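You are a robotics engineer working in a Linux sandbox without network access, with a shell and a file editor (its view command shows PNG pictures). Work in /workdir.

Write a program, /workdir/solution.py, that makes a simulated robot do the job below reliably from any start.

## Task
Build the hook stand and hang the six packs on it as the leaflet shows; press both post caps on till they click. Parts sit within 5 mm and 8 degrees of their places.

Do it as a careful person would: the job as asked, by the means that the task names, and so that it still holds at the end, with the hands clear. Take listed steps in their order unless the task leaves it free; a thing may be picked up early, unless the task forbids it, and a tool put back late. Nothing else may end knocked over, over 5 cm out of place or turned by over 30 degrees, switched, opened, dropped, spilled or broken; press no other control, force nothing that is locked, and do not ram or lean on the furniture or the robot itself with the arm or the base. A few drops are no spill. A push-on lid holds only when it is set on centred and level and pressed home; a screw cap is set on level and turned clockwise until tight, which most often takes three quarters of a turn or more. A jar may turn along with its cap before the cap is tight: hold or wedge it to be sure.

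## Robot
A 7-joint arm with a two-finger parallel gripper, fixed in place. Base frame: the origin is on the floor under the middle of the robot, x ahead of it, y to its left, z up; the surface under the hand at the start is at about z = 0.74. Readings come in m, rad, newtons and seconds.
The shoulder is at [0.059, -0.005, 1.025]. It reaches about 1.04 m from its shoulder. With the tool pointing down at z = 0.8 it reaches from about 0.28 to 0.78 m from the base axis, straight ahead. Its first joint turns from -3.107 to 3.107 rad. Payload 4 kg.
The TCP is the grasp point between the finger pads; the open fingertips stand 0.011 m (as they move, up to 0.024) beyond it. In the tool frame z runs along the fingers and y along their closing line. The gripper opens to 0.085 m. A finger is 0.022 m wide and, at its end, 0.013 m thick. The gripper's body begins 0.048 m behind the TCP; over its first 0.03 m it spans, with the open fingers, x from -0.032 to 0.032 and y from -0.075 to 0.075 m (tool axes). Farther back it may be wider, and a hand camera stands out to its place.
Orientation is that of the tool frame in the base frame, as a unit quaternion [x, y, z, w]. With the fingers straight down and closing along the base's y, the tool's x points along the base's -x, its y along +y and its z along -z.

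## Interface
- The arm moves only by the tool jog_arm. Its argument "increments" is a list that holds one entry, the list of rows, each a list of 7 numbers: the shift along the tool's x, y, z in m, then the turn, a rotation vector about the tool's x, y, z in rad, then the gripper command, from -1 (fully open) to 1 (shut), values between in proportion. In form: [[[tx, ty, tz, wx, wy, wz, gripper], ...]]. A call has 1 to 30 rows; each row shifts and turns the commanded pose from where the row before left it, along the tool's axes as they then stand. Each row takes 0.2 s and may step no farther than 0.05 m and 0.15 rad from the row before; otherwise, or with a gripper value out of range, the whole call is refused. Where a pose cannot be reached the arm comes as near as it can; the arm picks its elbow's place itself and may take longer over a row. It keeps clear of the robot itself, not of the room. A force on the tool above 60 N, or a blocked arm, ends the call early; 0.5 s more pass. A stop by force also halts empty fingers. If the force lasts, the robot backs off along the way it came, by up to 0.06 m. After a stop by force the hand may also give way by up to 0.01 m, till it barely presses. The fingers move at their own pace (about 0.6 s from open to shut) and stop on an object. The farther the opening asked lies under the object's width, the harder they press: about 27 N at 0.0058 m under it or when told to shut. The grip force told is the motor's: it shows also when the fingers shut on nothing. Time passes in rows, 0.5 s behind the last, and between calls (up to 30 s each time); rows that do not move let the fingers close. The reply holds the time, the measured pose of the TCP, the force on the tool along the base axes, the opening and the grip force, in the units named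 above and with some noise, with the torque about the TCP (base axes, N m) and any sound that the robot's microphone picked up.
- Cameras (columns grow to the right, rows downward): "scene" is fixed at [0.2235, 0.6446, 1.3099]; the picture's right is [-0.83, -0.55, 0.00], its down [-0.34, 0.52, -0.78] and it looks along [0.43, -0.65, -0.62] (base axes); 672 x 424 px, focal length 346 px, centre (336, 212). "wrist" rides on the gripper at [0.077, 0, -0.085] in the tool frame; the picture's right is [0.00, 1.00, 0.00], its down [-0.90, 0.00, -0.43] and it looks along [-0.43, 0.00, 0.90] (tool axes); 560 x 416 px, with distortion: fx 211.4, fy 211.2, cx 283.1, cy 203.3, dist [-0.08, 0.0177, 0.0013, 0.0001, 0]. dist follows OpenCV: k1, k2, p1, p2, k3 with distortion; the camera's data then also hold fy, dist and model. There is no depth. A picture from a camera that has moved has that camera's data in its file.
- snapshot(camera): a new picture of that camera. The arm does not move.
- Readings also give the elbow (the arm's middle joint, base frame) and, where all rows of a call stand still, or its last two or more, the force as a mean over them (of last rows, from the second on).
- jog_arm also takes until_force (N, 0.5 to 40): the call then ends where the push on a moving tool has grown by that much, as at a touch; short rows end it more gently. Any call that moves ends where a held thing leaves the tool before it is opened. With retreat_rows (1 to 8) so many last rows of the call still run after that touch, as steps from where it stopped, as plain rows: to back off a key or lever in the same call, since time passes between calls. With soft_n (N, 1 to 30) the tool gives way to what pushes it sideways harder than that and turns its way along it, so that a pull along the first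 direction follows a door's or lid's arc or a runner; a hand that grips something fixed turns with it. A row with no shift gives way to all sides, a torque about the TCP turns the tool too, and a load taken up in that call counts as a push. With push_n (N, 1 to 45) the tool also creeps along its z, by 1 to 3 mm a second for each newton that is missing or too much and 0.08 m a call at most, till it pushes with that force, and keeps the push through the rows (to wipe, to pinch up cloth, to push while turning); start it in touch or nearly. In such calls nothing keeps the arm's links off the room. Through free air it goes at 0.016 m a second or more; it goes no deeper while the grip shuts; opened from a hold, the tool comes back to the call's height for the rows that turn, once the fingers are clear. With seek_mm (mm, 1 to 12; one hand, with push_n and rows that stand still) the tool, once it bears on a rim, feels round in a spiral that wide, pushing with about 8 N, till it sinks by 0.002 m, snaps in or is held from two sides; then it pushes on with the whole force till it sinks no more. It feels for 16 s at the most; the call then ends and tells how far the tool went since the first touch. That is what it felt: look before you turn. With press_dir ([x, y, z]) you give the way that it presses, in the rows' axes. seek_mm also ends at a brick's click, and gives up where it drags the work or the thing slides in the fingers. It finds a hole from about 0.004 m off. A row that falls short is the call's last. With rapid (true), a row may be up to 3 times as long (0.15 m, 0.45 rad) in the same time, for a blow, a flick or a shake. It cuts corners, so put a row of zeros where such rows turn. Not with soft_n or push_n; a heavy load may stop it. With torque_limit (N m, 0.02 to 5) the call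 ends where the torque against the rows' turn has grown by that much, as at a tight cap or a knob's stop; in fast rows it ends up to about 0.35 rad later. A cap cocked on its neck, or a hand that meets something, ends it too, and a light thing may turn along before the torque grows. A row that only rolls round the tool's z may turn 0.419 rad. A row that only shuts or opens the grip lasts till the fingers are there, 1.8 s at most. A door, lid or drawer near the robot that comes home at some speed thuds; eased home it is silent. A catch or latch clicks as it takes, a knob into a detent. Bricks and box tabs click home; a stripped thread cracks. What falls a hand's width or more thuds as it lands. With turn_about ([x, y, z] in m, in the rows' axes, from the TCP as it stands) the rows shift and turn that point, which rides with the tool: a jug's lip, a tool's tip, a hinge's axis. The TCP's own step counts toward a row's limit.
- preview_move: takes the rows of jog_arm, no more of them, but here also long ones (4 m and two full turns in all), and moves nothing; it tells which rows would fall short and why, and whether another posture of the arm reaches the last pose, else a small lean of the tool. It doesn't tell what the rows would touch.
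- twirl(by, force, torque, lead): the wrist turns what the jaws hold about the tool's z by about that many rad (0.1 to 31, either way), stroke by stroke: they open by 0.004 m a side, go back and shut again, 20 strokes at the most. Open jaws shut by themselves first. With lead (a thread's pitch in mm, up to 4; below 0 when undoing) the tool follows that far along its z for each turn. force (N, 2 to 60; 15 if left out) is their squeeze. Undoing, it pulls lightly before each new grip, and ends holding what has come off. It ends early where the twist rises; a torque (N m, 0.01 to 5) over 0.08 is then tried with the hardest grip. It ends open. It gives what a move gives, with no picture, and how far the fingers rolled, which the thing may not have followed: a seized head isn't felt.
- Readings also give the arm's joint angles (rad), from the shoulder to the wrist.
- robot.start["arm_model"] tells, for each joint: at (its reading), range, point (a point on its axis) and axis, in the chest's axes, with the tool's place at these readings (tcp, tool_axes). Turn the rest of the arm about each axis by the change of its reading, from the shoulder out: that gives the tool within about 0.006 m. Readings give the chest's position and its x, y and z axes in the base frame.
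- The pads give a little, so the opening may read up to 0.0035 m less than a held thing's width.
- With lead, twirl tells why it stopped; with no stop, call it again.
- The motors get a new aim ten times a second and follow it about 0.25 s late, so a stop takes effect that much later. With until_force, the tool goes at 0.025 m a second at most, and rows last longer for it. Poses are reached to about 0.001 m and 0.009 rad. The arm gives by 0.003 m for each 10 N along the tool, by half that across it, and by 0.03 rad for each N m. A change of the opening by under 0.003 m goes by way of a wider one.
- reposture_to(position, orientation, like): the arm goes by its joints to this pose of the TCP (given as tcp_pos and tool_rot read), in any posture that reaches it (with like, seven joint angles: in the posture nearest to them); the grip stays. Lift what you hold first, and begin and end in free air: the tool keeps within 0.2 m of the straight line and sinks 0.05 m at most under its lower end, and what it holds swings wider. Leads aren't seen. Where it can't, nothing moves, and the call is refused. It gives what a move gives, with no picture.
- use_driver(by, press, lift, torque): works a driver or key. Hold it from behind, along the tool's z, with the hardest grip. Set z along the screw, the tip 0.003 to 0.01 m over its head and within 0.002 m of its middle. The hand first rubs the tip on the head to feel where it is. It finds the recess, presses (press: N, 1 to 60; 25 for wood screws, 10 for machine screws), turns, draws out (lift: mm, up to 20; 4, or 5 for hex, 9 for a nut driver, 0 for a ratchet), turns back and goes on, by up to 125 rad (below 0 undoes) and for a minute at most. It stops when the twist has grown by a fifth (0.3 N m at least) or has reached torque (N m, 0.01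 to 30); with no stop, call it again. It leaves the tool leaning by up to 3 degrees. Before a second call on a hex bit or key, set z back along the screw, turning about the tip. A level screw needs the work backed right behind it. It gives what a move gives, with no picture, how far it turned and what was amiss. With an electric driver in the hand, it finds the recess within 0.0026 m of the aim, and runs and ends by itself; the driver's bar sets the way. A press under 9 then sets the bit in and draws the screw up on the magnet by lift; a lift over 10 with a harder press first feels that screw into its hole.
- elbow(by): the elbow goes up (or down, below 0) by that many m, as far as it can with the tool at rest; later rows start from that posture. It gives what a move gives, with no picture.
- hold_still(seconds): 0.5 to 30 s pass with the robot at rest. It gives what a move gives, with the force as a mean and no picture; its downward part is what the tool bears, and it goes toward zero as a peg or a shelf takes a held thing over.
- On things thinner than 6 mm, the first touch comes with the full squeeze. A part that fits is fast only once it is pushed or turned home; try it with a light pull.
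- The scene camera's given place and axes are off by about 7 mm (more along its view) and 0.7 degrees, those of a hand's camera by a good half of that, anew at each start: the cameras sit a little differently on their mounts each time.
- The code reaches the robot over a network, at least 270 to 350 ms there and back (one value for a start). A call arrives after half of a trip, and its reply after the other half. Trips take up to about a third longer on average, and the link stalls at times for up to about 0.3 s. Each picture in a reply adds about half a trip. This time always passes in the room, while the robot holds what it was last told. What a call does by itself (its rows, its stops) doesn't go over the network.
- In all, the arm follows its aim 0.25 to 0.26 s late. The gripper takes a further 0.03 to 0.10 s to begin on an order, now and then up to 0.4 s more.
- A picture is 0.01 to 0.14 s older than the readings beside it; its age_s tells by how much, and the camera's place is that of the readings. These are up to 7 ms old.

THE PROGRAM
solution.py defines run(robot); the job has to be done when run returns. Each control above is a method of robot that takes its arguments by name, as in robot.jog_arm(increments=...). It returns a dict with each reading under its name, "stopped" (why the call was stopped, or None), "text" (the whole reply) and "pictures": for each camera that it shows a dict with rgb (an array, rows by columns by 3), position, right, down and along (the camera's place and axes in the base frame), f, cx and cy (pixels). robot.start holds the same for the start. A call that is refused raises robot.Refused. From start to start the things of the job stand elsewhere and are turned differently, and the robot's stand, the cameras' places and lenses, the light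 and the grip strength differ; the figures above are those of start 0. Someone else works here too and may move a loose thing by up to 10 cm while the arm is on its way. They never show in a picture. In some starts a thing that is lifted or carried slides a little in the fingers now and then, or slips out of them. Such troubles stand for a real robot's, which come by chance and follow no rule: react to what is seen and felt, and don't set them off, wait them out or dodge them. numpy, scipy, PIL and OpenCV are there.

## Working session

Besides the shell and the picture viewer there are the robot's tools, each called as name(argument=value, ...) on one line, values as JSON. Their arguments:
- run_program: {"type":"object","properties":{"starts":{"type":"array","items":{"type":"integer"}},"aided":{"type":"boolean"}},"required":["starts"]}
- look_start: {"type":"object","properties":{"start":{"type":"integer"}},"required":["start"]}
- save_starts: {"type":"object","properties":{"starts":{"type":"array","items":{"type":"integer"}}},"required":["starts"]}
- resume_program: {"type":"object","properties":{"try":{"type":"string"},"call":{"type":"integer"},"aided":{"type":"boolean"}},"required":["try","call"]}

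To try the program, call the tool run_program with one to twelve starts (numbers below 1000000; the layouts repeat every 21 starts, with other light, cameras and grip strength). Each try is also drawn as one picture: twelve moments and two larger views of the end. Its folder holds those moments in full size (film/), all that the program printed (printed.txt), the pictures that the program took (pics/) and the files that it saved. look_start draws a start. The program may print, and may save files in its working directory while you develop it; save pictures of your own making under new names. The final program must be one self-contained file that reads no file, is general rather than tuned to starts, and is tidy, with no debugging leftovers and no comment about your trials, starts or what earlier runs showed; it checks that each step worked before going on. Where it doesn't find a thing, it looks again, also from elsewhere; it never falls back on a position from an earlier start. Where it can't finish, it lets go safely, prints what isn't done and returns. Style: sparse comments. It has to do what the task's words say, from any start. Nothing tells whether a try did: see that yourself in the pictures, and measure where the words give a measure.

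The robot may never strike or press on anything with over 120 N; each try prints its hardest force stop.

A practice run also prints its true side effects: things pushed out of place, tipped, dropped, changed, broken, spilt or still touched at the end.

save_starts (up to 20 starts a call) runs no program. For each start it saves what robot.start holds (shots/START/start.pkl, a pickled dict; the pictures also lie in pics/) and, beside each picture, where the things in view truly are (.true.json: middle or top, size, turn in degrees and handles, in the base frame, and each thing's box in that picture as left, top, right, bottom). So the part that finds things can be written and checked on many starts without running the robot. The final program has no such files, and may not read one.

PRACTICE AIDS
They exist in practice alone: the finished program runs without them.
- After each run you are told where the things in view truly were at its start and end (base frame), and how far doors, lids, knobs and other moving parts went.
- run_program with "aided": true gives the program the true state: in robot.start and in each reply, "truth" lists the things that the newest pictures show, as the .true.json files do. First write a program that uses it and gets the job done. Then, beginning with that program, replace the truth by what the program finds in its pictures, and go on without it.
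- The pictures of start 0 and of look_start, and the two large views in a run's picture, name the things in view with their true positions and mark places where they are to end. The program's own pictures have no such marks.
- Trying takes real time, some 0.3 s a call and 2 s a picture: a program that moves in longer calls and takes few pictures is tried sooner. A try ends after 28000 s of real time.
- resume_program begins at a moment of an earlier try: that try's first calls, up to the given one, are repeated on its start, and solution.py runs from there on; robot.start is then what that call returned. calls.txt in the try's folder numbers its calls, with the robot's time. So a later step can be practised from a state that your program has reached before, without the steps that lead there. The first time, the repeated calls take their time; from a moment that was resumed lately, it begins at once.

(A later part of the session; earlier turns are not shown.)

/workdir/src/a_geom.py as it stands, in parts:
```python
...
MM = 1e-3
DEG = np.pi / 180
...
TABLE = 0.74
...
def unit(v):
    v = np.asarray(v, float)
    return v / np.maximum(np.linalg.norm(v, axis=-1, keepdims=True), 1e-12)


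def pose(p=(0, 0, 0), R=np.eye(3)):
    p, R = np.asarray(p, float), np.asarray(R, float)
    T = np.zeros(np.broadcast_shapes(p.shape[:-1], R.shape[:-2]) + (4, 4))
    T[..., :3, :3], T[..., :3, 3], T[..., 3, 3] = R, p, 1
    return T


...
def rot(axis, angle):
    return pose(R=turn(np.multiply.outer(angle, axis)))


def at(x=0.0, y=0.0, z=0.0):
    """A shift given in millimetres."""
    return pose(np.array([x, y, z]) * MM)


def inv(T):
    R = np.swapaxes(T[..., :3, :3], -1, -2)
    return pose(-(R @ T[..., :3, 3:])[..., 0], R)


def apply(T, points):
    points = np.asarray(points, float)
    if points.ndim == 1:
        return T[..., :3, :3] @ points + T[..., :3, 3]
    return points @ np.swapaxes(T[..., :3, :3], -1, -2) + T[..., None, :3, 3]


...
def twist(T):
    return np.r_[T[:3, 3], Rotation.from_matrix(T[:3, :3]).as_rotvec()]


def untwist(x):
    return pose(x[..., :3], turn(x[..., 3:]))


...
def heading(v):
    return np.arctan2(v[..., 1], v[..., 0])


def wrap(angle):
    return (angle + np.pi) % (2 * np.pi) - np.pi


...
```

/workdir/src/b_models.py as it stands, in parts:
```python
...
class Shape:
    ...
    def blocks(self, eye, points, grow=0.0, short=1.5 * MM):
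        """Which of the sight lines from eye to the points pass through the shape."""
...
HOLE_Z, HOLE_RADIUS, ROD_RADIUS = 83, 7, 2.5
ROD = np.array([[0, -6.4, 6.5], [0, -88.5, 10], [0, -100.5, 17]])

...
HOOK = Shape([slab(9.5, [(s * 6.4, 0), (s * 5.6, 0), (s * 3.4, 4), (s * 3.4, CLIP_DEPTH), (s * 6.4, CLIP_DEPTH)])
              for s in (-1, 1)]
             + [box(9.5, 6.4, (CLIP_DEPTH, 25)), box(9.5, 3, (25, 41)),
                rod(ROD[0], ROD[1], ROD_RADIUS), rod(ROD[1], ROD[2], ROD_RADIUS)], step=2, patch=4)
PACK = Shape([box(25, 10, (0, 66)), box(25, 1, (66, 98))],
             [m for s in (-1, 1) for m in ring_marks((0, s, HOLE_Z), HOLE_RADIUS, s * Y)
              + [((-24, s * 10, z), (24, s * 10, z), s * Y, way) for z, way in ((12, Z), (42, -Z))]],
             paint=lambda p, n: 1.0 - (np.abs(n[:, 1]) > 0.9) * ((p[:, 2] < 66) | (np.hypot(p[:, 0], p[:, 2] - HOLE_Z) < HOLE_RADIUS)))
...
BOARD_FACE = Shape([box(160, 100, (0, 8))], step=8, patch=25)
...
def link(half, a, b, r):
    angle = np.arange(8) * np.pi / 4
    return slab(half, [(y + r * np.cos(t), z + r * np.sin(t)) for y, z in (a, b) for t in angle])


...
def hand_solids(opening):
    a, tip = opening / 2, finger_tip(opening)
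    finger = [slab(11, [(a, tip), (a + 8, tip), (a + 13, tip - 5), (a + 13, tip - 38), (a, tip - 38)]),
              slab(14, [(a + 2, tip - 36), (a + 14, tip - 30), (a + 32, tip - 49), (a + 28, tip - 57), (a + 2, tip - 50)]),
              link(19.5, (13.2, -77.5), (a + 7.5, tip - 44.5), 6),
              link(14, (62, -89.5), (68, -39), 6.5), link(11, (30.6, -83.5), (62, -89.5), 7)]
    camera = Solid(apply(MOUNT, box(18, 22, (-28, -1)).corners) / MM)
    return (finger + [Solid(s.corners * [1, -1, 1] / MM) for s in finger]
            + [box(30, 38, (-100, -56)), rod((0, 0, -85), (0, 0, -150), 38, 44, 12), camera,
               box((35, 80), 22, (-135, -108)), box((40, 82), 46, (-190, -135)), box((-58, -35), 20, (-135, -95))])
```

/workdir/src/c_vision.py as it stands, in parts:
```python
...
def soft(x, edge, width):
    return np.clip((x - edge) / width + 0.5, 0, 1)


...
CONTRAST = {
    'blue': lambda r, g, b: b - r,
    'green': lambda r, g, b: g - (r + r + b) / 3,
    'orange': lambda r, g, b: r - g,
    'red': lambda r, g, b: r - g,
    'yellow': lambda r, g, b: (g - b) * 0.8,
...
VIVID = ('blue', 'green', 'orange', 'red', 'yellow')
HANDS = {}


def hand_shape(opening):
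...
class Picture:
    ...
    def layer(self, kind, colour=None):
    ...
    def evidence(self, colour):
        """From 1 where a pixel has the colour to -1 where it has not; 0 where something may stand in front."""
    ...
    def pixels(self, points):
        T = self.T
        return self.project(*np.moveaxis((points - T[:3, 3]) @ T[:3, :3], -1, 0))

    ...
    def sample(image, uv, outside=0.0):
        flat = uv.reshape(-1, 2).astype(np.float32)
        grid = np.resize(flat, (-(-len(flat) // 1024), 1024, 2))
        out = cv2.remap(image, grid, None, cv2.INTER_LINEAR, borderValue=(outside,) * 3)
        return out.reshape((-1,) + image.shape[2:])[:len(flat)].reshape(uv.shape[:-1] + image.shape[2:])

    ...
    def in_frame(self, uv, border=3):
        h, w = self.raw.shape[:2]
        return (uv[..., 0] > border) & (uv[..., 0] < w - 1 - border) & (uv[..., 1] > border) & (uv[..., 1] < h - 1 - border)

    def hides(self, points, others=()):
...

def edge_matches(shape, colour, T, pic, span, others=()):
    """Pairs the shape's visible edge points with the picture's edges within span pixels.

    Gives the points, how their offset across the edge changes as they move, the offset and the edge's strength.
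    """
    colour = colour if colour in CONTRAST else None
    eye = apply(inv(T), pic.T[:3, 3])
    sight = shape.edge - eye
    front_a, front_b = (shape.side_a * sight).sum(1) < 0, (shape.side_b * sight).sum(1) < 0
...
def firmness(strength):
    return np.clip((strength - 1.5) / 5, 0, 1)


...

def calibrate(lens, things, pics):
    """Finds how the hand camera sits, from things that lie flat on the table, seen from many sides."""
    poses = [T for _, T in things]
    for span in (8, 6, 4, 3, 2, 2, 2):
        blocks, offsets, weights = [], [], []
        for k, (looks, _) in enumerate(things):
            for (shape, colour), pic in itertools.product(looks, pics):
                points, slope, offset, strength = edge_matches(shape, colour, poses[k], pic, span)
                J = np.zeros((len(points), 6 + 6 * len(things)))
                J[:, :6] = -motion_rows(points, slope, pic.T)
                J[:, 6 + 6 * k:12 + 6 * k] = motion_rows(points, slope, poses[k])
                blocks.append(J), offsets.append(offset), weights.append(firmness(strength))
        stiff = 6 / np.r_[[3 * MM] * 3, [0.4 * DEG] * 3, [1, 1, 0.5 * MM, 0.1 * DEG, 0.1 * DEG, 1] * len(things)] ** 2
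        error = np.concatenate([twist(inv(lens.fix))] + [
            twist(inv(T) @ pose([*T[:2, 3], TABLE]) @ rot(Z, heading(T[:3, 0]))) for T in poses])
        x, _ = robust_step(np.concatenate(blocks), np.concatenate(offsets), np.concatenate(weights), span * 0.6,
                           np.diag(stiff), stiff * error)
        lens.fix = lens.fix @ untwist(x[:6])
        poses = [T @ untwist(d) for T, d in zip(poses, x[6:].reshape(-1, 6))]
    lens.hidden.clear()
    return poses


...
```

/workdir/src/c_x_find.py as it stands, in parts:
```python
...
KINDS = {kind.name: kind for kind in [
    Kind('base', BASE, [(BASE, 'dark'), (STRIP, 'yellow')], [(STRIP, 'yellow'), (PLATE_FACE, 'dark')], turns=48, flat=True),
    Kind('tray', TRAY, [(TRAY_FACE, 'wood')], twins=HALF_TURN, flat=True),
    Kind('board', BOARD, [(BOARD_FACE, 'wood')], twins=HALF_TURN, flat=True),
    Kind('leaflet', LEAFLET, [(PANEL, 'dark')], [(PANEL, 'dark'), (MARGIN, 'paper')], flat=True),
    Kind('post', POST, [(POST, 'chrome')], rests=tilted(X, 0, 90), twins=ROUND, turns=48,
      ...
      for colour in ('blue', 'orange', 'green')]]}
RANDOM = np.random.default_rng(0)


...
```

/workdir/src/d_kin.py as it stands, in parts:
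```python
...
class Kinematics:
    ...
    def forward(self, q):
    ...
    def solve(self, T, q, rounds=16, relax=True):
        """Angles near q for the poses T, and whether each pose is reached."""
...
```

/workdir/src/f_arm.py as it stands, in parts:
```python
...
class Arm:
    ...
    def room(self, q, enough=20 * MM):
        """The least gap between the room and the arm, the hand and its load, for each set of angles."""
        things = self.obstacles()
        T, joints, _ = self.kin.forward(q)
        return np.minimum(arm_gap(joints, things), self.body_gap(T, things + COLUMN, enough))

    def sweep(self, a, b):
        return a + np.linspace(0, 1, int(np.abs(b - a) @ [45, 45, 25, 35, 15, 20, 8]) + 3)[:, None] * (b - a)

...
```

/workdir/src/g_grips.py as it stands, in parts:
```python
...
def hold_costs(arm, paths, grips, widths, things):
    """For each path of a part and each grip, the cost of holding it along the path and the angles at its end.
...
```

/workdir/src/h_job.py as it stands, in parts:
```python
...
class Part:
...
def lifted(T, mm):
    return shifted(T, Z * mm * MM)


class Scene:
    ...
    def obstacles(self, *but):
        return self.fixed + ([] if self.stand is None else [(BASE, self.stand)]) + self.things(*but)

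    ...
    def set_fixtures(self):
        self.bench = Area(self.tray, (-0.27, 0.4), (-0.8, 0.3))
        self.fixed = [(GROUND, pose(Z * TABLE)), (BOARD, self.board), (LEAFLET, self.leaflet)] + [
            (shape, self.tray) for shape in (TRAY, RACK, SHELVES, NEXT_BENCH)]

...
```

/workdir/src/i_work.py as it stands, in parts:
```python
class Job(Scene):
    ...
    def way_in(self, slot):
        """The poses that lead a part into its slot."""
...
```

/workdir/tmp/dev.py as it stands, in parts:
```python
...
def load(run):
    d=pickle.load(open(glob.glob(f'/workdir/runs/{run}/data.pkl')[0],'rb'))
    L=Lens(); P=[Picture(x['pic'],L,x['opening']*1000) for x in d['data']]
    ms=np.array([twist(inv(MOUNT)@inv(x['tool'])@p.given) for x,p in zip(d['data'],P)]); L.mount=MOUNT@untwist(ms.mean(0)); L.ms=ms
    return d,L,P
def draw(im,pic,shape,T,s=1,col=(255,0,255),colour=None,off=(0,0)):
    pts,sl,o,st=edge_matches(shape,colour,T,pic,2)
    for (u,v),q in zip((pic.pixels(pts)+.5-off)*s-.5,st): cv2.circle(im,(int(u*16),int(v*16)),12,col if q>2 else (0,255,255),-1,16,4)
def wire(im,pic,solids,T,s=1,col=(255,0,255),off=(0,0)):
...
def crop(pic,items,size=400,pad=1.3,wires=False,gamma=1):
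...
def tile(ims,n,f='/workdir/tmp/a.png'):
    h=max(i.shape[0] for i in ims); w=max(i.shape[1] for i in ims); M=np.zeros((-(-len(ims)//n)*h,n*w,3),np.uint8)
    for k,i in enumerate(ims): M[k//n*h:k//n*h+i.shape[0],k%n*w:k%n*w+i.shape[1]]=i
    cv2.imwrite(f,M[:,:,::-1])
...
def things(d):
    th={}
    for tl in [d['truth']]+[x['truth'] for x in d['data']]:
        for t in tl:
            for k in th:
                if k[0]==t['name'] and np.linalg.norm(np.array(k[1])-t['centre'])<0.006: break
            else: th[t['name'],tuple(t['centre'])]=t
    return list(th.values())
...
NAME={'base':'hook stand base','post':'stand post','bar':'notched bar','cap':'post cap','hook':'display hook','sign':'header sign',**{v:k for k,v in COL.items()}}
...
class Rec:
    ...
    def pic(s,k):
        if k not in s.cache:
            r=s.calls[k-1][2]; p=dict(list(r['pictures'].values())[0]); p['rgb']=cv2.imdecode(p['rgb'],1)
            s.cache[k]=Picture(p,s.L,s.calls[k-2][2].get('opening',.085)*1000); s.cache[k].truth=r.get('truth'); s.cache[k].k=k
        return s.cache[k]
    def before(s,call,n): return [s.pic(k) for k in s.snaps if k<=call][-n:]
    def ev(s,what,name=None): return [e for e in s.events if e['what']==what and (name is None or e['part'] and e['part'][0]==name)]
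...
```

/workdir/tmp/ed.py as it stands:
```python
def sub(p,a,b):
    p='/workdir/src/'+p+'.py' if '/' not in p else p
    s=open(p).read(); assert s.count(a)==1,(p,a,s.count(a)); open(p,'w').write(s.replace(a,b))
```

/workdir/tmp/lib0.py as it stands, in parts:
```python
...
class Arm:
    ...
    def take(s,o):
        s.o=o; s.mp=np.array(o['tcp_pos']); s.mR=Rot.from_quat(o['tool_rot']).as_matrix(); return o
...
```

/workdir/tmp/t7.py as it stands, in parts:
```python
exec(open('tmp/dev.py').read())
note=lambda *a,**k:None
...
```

View /workdir/tmp/a.png

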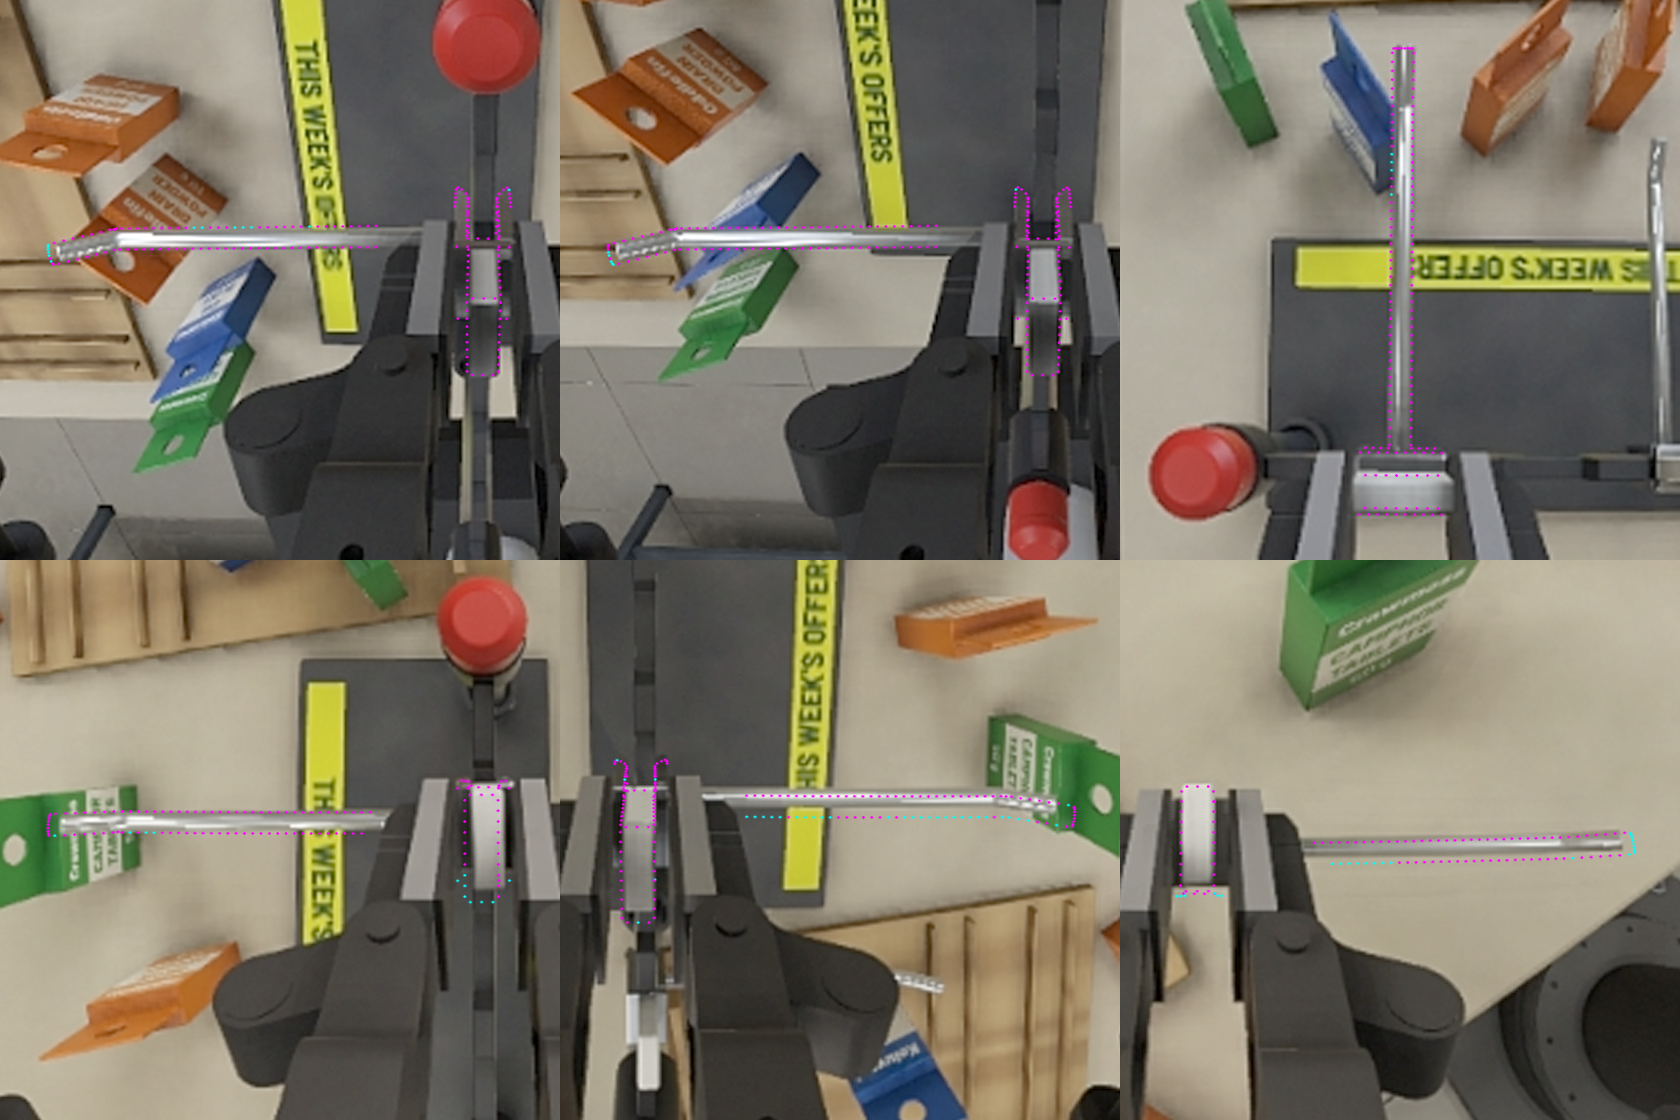

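```bash
cd /workdir && export OMP_NUM_THREADS=1 OPENBLAS_NUM_THREADS=1 && cat >> tmp/dev.py <<'EOF'
def restore(R,e):
    class F: start=R.d['start']; Refused=RuntimeError
    j=Job(F); j.arm.lens=R.L; R.L.fix,R.L.gain=e['fix'],e['gain']
    j.stand,j.tray,j.board,j.leaflet=e['stand'],e['tray'],e['board'],e['leaflet']; j.set_fixtures()
    for name,T,s,h in e['parts']:
        p=Part(KINDS[name],T); j.parts.append(p)
        if s is not None: p.slot=j.slots[s]; p.slot.part=p
        if h: j.held=p; j.arm.load=e['load'] if e['load'] is None else (p.kind.body,e['load'])
    j.arm.T,j.arm.q=e['T'],np.array(e['q']); j.arm.opening=j.arm.width=[c[2]['opening'] for c in R.calls[:e['call']] if 'opening' in c[2]][-1]*1000
    return j
EOF
cat > tmp/t8.py <<'EOF'
exec(open('tmp/dev.py').read())
ims=[]
R=Rec('010_start1'); e=R.ev('survey')[0]; P=[R.pic(k) for k in R.snaps[:4]]
for p in P: ims.append(crop(p,[(BOARD_FACE,e['board'],'wood')],420,1.4))
for p in P: 
    q=Picture(dict(rgb=np.repeat((p.evidence('wood')*127+128)[...,None],3,2),position=p.given[:3,3],along=p.given[:3,2],right=p.given[:3,0],f=p.focal[0],cx=p.middle[0],cy=p.middle[1],dist=p.dist),p.lens); ims.append(crop(q,[(BOARD_FACE,e['board'],'wood')],420,1.4))
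R=Rec('010_start15'); e=R.ev('pick','blue')[0]
for p in R.before(e['call'],3): ims.append(crop(p,[(PACK,e['part'][1],'blue')],420,1.8))
tile(ims,4)
for n in (21,10):
    R=Rec(f'010_start{n}'); e=R.ev('TROUBLE')[0]; j=restore(R,e); arm=j.arm; s=j.slots[8]
    paths=j.way_in(s)@np.array(s.kind.twins)[:,None]
    cost,q=hold_costs(arm,paths,inv(arm.load[1])[None],[arm.width],j.obstacles()); k=cost[:,0].argmin()
    g=arm.kin.solve((paths[k,0]@inv(arm.load[1]))[None],q[k],10,relax=False)[0][0]
    print(arm.q,g,arm.room(np.array([arm.q,g]))*1000)
    for qq in (arm.q,g):
        T=arm.kin.forward(qq[None])[0]; up=arm.kin.solve(lifted(T,120),qq[None],10,relax=False)[0][0]; print(arm.room(arm.sweep(qq,up))*1000)
EOF
python3 tmp/t8.py | cut -c1-260 | head -40
```

```text
[ 0.44   0.691 -0.023  1.585  0.033  1.208  0.033] [ 0.372  0.774 -0.013  1.231  0.333  1.299  1.028] [20.     7.437]
[20. 20. 20. 20. 20. 20. 20. 20. 20. 20. 20. 20. 20. 20. 20. 20. 20. 20. 20. 20. 20.]
[ 7.437  7.69   4.411  0.862  1.943  1.723  1.086  2.29   1.599  1.119  2.878  1.752  2.153  1.405  1.801  3.346  6.216  9.08  13.253 17.685 20.    20.   ]
[ 0.548  1.093 -0.016  0.689 -0.202  1.642 -0.665] [-0.094  0.803  0.003  1.172  0.061  1.515  0.168] [20.     7.444]
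[20. 20. 20. 20. 20. 20. 20. 20. 20. 20. 20. 20. 20. 20. 20. 20. 20. 20. 20. 20. 20. 20. 20. 20. 20. 20.]
[ 7.444  8.349  4.796  2.671  3.851  3.574  3.175  3.529  5.308  4.27   4.362  4.234  3.925  4.458  4.914  7.668 10.356 12.977 17.204 20.    20.   ]
```

View /workdir/tmp/a.png

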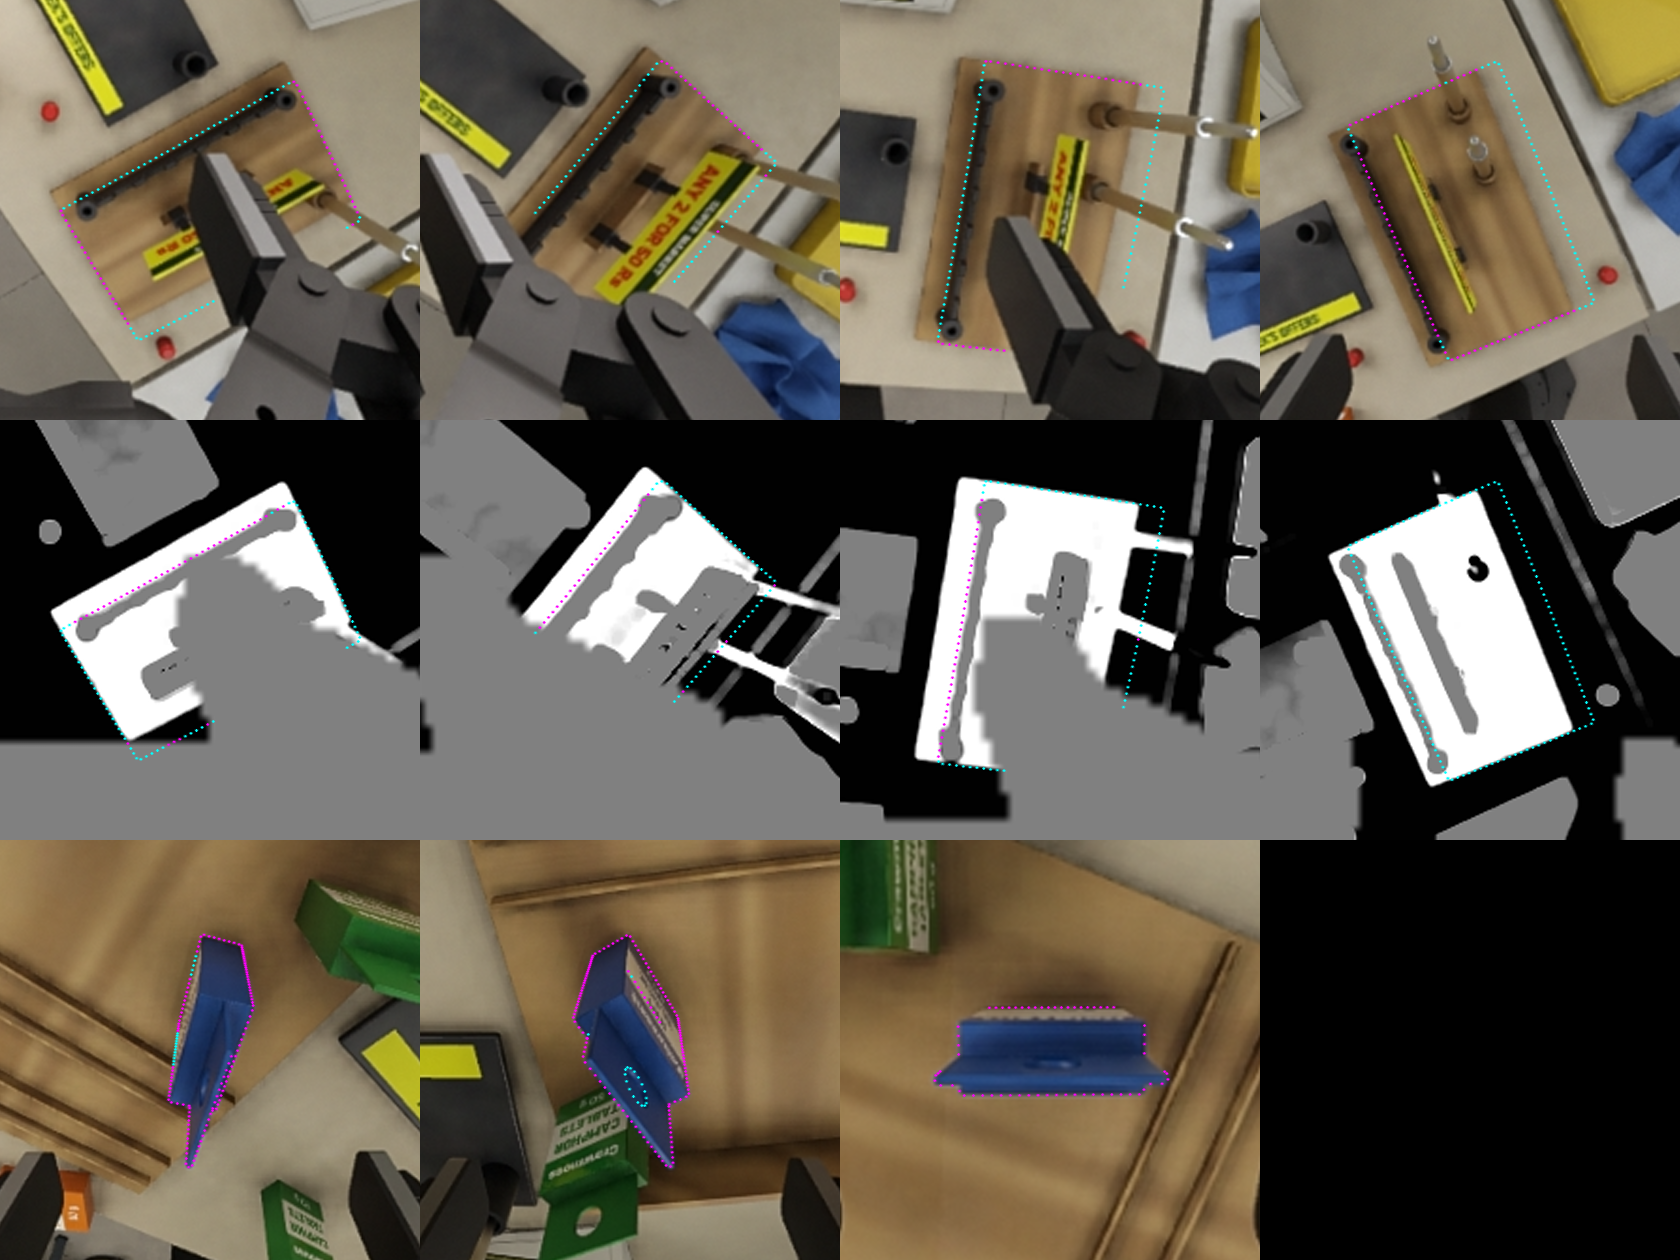

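```bash
cd /workdir && export OMP_NUM_THREADS=1 OPENBLAS_NUM_THREADS=1 && cp -r src tmp/src_bak1 && python3 - <<'EOF'
exec(open('tmp/ed.py').read())
s=open('src/c_vision.py').read()
i=s.index('def edge_matches'); j=s.index('def calibrate')
new='''def edge_profiles(shape, colour, T, pic, steps, others):
    """The shape's visible edge points, how each shifts across its edge in the picture as it moves, and
    how strong an edge the picture has at the given pixel offsets from it."""
    colour = colour if colour in CONTRAST else None
    eye = apply(inv(T), pic.T[:3, 3])
    sight = shape.edge - eye
    front_a, front_b = (shape.side_a * sight).sum(1) < 0, (shape.side_b * sight).sum(1) < 0
    rim = (front_a != front_b) & ~shape.mark
    crease = front_a & front_b & shape.sharp & ~shape.mark & (colour is None)
    keep = np.nonzero(rim | crease | shape.mark & ((shape.side_a * unit(sight)).sum(1) < -0.2))[0]
    keep = keep[pic.in_frame(pic.pixels(apply(T, shape.edge[keep])))]
    across = np.cross(unit(sight[keep]), shape.along[keep])
    wide = np.linalg.norm(across, axis=1) > 0.25
    keep, across = keep[wide], unit(across[wide])
    out = np.where(shape.mark[keep, None], shape.side_b[keep], shape.side_a[keep] + shape.side_b[keep])
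    across *= np.sign((across * out).sum(1))[:, None]
    local = shape.edge[keep]
    seen = ~shape.blocks(eye, local, -0.1 * MM) & ~pic.hides(apply(T, local), others)
    if colour:
        seen &= shape.mark[keep] | ~shape.blocks(eye, local + across * 1.5 * MM, short=-1)
    points, keep, across = apply(T, local[seen]), keep[seen], across[seen] @ T[:3, :3].T
    if not len(points):
        return points, points, np.zeros((0, len(steps)), np.float32)
    uv = pic.pixels(points)
    slope = np.stack([pic.pixels(points + d * 1e-5) - uv for d in np.eye(3)], -1) / 1e-5
    tangent = unit(np.einsum('nij,nj->ni', slope, shape.along[keep] @ T[:3, :3].T))
    normal = tangent[:, ::-1] * [1, -1]
    normal *= np.sign(np.einsum('ni,nij,nj->n', normal, slope, across))[:, None]
    spots = uv[:, None] + steps[:, None] * normal[:, None]
    profile = sum(pic.sample(pic.layer('contrast', colour), spots + side * tangent[:, None]) for side in (-1, 0, 1)) / 3
    rise = ndimage.gaussian_filter1d(profile, 1.2, axis=1, order=1, mode='nearest') * 2
    response = np.maximum(-rise, 0) if colour else np.sqrt((rise ** 2).mean(2))
    return points, np.einsum('ni,nij->nj', normal, slope), response * pic.in_frame(spots, 2)


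def pixel_steps(span):
    return np.arange(-np.ceil(span) - 2, np.ceil(span) + 2.1, 0.5, dtype=np.float32)


def edge_matches(shape, colour, T, pic, span, others=()):
    """Like edge_profiles, but gives the offset and the firmness of the best edge within span pixels."""
    steps = pixel_steps(span)
    points, slope, response = edge_profiles(shape, colour, T, pic, steps, others)
    before, here, after, steps = response[:, :-2], response[:, 1:-1], response[:, 2:], steps[1:-1]
    peak = (here >= before) & (here > after) & (np.abs(steps) <= span)
    merit = (peak * here) ** (1.0 if colour in CONTRAST else 0.5) * np.exp(-(steps / span) ** 2)
    i, k = np.arange(len(points)), merit.argmax(1)
    a, b, c = before[i, k], here[i, k], after[i, k]
    offset = steps[k] + 0.25 * np.clip((a - c) / np.minimum(a - 2 * b + c, -1e-6), -1, 1)
    return points, slope, offset, soft(b, 4, 5) * (merit[i, k] > 0)


def motion_rows(points, slope, T):
    g, p = slope @ T[:3, :3], apply(inv(T), points)
    return np.c_[g, np.cross(p, g)]


def robust_step(J, offset, weight, span, stiffness, pull, stops=None):
    """The motion that best explains the offsets; stops are rows and gaps that may not fall below zero."""
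    x, scale, pressed = np.zeros(J.shape[1]), span, False
    rows, gaps = stops or (np.zeros((0, len(x))), np.zeros(0))
    for _ in range(5):
        w = weight / (1 + ((offset - J @ x) / scale) ** 2) ** 2
        pressed = pressed | (gaps + rows @ x < -0.3 * MM)
        firm = rows.T * pressed * 3e8 / max(pressed.sum(), 1)
        x = np.linalg.solve((J.T * w) @ J + firm @ rows + np.diag(stiffness), (J.T * w) @ offset - firm @ gaps + pull)
        scale = max(scale * 0.7, 0.7)
    return x


def best_overlay(J, response, steps, sigma, stops):
    """The motion, of about sigma at most, that lays the edge points best on the picture's edges."""
    merit = (response / (response + 5)).astype(np.float32)
    first = np.arange(len(J))[:, None] * len(steps)
    J, rows, gaps = (J * sigma * 2).astype(np.float32), stops[0] * sigma, stops[1][:, None]
    found = []
    for _ in range(3):
        mean, spread = np.zeros(6), np.eye(6)
        for blur in np.geomspace(steps[-1] / 3, 0.5, 9):
            eased = cv2.GaussianBlur(cv2.dilate(merit, np.ones((1, 2 * int(blur) + 1))), (0, 1), 1.5 * blur)
            x = RANDOM.multivariate_normal(mean, spread, 200, method='cholesky').T
            k = np.clip(J @ x.astype(np.float32) + len(steps) / 2, 0, len(steps) - 1).astype(np.intp)
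            score = eased.take(first + k).mean(0) - 0.004 * (x ** 2).sum(0) - 25 * np.maximum(-gaps - rows @ x, 0).max(0, initial=0)
            best = x[:, np.argsort(-score)[:20]]
            mean, spread = best.mean(1), 0.85 * np.cov(best) + 0.2 * spread
        found.append((score.max(), mean * sigma))
    return max(found, key=lambda f: f[0])[1]


def fit(looks, T, pics, loose, frame=None, others=(), ground=None, reach=0):
    """Refines the pose T by the edges in the pictures; gives it and the share of its edges that were found.

    loose says in mm and degrees, along the axes of frame, how far the pose may well be off. With reach, a search
    over that many pixels comes first. ground gives the points of a pose that may not sink and their room below.
    """
    start, frame = T, T if frame is None else frame
    rel, sigma = inv(T) @ frame, np.array(loose) * np.repeat([MM, DEG], 3)
    for k, span in enumerate([reach] * bool(reach) + [3, 2, 2]):
        F, wide = T @ rel, reach and k == 0
        found = [edge_profiles(shape, colour, T, pic, pixel_steps(span), others) if wide else
                 edge_matches(shape, colour, T, pic, span, others) for shape, colour in looks for pic in pics]
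        if sum(len(f[0]) for f in found) < 8:
            return start, 0.0
        points, slope, *seen = (np.concatenate(f) for f in zip(*found))
        feet, gaps = ground(T) if ground else (np.zeros((0, 3)), np.zeros(0))
        J, stops = motion_rows(points, slope, F), (motion_rows(feet, np.tile(Z, (len(feet), 1)), F), gaps)
        if wide:
            some = slice(None, None, len(J) // 500 + 1)
            x = best_overlay(J[some], seen[0][some], pixel_steps(span), sigma, stops)
        else:
            x = robust_step(J, *seen, span * 0.6, 6 / sigma ** 2, 6 / sigma ** 2 * twist(inv(F) @ frame), stops)
        T = F @ untwist(x) @ inv(rel)
    return T, float(np.mean(seen[1] * np.exp(-(seen[0] - J @ x) ** 2)))


'''
s=s[:i]+new+s[j:]
s=s.replace("points, slope, offset, strength = edge_matches(shape, colour, poses[k], pic, span)","points, slope, offset, firmness = edge_matches(shape, colour, poses[k], pic, span)").replace("weights.append(firmness(strength))","weights.append(firmness)")
s=s.replace("""        x, _ = robust_step(np.concatenate(blocks), np.concatenate(offsets), np.concatenate(weights), span * 0.6,
                           np.diag(stiff), stiff * error)""","""        x = robust_step(*map(np.concatenate, (blocks, offsets, weights)), span * 0.6, stiff, stiff * error)""")
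s=s.replace("HANDS = {}\n","HANDS = {}\nRANDOM = np.random.default_rng(0)\n")
open('src/c_vision.py','w').write(s)
sub('c_x_find',"RANDOM = np.random.default_rng(0)\n","")
sub('b_models',"ROD = np.array([[0, -6.4, 6.5], [0, -88.5, 10], [0, -100.5, 17]])","ROD = np.array([[0, -6.4, 8], [0, -88.4, 8], [0, -100.5, 15]])")
sub('b_models',"link(19.5, (13.2, -77.5), (a + 7.5, tip - 44.5), 6),","link(19.5, (13.2, -77.5), (a + 7.5, tip - 45), 7.5),")
sub('/workdir/tmp/dev.py',"col if q>2 else","col if q>.1 else")
EOF
cat > tmp/t9.py <<'EOF'
exec(open('tmp/dev.py').read())
def grounder(j,body):
    def f(T):
        p=apply(T,body.corners); h=np.zeros(len(p))
        for F,half,top in ((j.tray,(.158,.113),.008),(j.board,(.158,.098),.008),(j.stand,(.148,.073),.006)):
            h[(np.abs(apply(inv(F),p)[:,:2])<half).all(1)]=top
        g=p[:,2]-TABLE-h; k=g<.015
        return p[k],g[k]
    return f
def E(R,name,T,P,off): 
    ts=[t for p in P for t in p.truth if t['name']==NAME[name]]; c=apply(T,KINDS[name].body.centre); t=min(ts,key=lambda t:np.linalg.norm(c-t['centre']))
    return f"{((c-t['centre'])*1000-off).round(1)} t{np.arccos(T[2,2])/DEG:.1f}/{t['tilt']} y{wrap(heading(T[:3,0])-t['yaw']*DEG)/DEG:.1f}"
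OFF={21:[.3,-1.3,0],10:[.4,.3,0],15:[1.2,-1,0]}
for n in eval(sys.argv[1]):
    R=Rec(f'010_start{n}')
    for e in R.ev('pick','hook'):
        j=restore(R,e); P=R.before(e['call'],3); T0=e['part'][1]; c=T0@pose(HOOK.centre)
        for reach,g in ((0,None),(10,None),(10,grounder(j,HOOK))):
            t=time.time(); T,m=fit(KINDS['hook'].edges,T0,P,(4,4,4,5,8,5),c,ground=g,reach=reach); print(n,'table',reach,bool(g),round(m,2),E(R,'hook',T,P,OFF[n]),round(time.time()-t,2))
    for e in R.ev('placed','hook'):
        j=restore(R,e); P=R.before(e['call'],2); part=j.parts[e['part'][2]]; T0=j.stand@at(part.slot.goal[0,3]*1000,40,159)@at(z=22)@rot(X,.045)@at(z=-22)
        for reach in (0,10):
            T,m=fit(KINDS['hook'].edges,T0,P,(1.5,1,1,1,1,2),T0@at(z=22),others=j.things(part),reach=reach); print(n,'bar',reach,round(m,2),E(R,'hook',T,P,OFF[n]),apply(inv(j.stand)@T,ROD*MM)[[0,2]].ravel().round(4)*1000)
EOF
python3 tmp/t9.py "(21,15,10)"
```

```text
21 table 0 False 0.64 [ 0.9  0.8 -1.2] t5.6/5 y-0.5 0.12
21 table 10 False 0.7 [-0.3  0.2 -0.8] t5.5/5 y0.8 0.12
21 table 10 True 0.69 [-0.3  0.3 -0.5] t5.6/5 y0.8 0.15
21 table 0 False 0.66 [ 0.4  0.2 -2.4] t4.5/4 y-0.2 0.09
21 table 10 False 0.67 [ 0.2  0.  -2.9] t4.3/4 y-0.4 0.15
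21 table 10 True 0.64 [ 0.6  1.3 -0.4] t3.8/4 y-1.2 0.14
21 table 0 False 0.66 [-0.4  0.3 -2.9] t4.8/4 y0.2 0.09
21 table 10 False 0.65 [-0.4  0.2 -2.8] t4.8/4 y0.1 0.11
21 table 10 True 0.65 [-0.5  0.5 -0.3] t3.9/4 y0.3 0.1
21 bar 0 0.69 [ 0.2  0.7 -0.6] t2.4/1 y-0.6 [-79.5  34.  167.  -79.7 -60.3 169.9]
21 bar 10 0.69 [ 0.2  0.6 -0.7] t2.4/1 y-0.6 [-79.5  34.1 167.  -79.7 -60.3 169.9]
21 bar 0 0.69 [ 0.1  0.3 -1.2] t2.6/2 y-0.0 [  0.3  34.  166.6   1.  -60.4 169.1]
21 bar 10 0.68 [ 0.1  0.3 -1.2] t2.6/2 y-0.0 [  0.3  33.9 166.6   1.  -60.4 169.2]
21 bar 0 0.7 [ 0.2  0.4 -1. ] t3.0/3 y-0.3 [ 79.5  33.4 166.1  79.7 -61.  168. ]
21 bar 10 0.7 [ 0.2  0.4 -1.2] t3.2/3 y-0.2 [ 79.5  33.4 166.   79.9 -60.9 167.7]
15 table 0 False 0.53 [ 0.7  1.1 -0.6] t9.0/4 y-1.2 0.05
15 table 10 False 0.6 [ 0.5 -0.2 -2.6] t4.9/4 y-1.2 0.11
15 table 10 True 0.66 [-0.9  0.5 -0.4] t3.9/4 y0.4 0.12
15 table 0 False 0.73 [ 0.4  0.5 -3.1] t3.7/4 y0.2 0.09
15 table 10 False 0.75 [ 0.3  0.7 -2.4] t4.1/4 y0.0 0.11
15 table 10 True 0.69 [ 0.2  1.3 -0.5] t4.0/4 y0.9 0.13
15 table 0 False 0.66 [ 0.3  0.6 -1.3] t4.2/4 y0.4 0.08
15 table 10 False 0.66 [ 0.3  0.6 -1.3] t4.2/4 y0.4 0.12
15 table 10 True 0.64 [ 0.3  0.4 -0.5] t4.0/4 y0.4 0.1
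15 table 0 False 0.67 [-0.9 -0.1 -0.8] t3.6/4 y-0.4 0.06
15 table 10 False 0.68 [-0.9 -0.1 -0.8] t3.7/4 y-0.4 0.14
15 table 10 True 0.67 [-0.9 -0.1 -0.3] t3.8/4 y-0.4 0.14
15 bar 0 0.58 [ 0.1  0.2 -1.6] t1.8/1 y0.1 [-79.6  33.4 166.6 -79.8 -60.9 170.5]
15 bar 10 0.59 [ 0.   0.2 -1.6] t1.7/1 y0.1 [-79.6  33.4 166.6 -79.8 -60.9 170.6]
15 bar 0 0.57 [ 1.2 -0.6 -0.8] t2.5/3 y0.2 [ -0.2  33.5 165.9  -0.2 -60.8 168.6]
15 bar 10 0.63 [ 0.4  0.3 -1. ] t3.3/3 y0.2 [ -0.9  32.7 166.3  -1.  -61.7 167.7]
15 bar 0 0.51 [ 1.3 -0.9 -0.5] t2.5/3 y0.4 [ 80.8  33.5 166.2  81.1 -60.8 168.9]
15 bar 10 0.67 [ 0.6  0.2 -1.4] t3.5/3 y-0.4 [ 80.3  32.9 166.   79.4 -61.4 167.1]
10 table 0 False 0.59 [ 0.6  0.5 -2. ] t3.8/4 y0.3 0.07
10 table 10 False 0.59 [ 0.5  0.5 -1.8] t3.9/4 y0.3 0.11
10 table 10 True 0.59 [ 0.8  0.4 -0.2] t4.4/4 y-0.0 0.14
10 table 0 False 0.62 [ 1.4  0.6 -1.7] t4.8/4 y0.9 0.08
10 table 10 False 0.61 [-0.3  0.8 -4.3] t7.7/4 y-0.2 0.13
10 table 10 True 0.6 [ 0.8  0.5 -0.3] t4.3/4 y0.5 0.14
10 table 0 False 0.63 [ 0.4 -1.   0. ] t78.6/78 y-0.3 0.06
10 table 10 False 0.63 [ 0.5 -1.2 -0.1] t78.4/78 y0.0 0.13
10 table 10 True 0.63 [ 0.5 -1.2 -0.1] t78.4/78 y-0.0 0.13
10 table 0 False 0.59 [-0.6  0.2 -1. ] t4.2/4 y0.4 0.07
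10 table 10 False 0.58 [-0.4  0.3 -1.1] t4.4/4 y0.1 0.14
10 table 10 True 0.58 [-0.6  0.2 -0.3] t4.0/4 y0.5 0.15
10 bar 0 0.6 [-0.5  0.2 -0.4] t3.0/3 y-0.3 [-80.3  34.8 166.7 -80.6 -59.6 168.7]
10 bar 10 0.61 [-0.5  0.2 -0.4] t3.0/3 y-0.3 [-80.3  34.8 166.6 -80.6 -59.5 168.7]
10 bar 0 0.65 [-0.9 -0.2 -0.7] t3.2/3 y-0.5 [ -0.3  34.4 166.5  -0.9 -59.9 168.2]
10 bar 10 0.65 [-0.9 -0.2 -0.7] t3.2/3 y-0.5 [ -0.3  34.4 166.5  -0.9 -59.9 168.2]
10 bar 0 0.62 [-1.1  0.6 -1.1] t3.3/3 y-0.4 [ 79.9  34.7 166.2  79.3 -59.6 167.8]
10 bar 10 0.62 [-1.   0.6 -1.1] t3.3/3 y-0.4 [ 79.7  34.7 166.2  79.3 -59.6 167.7]
```

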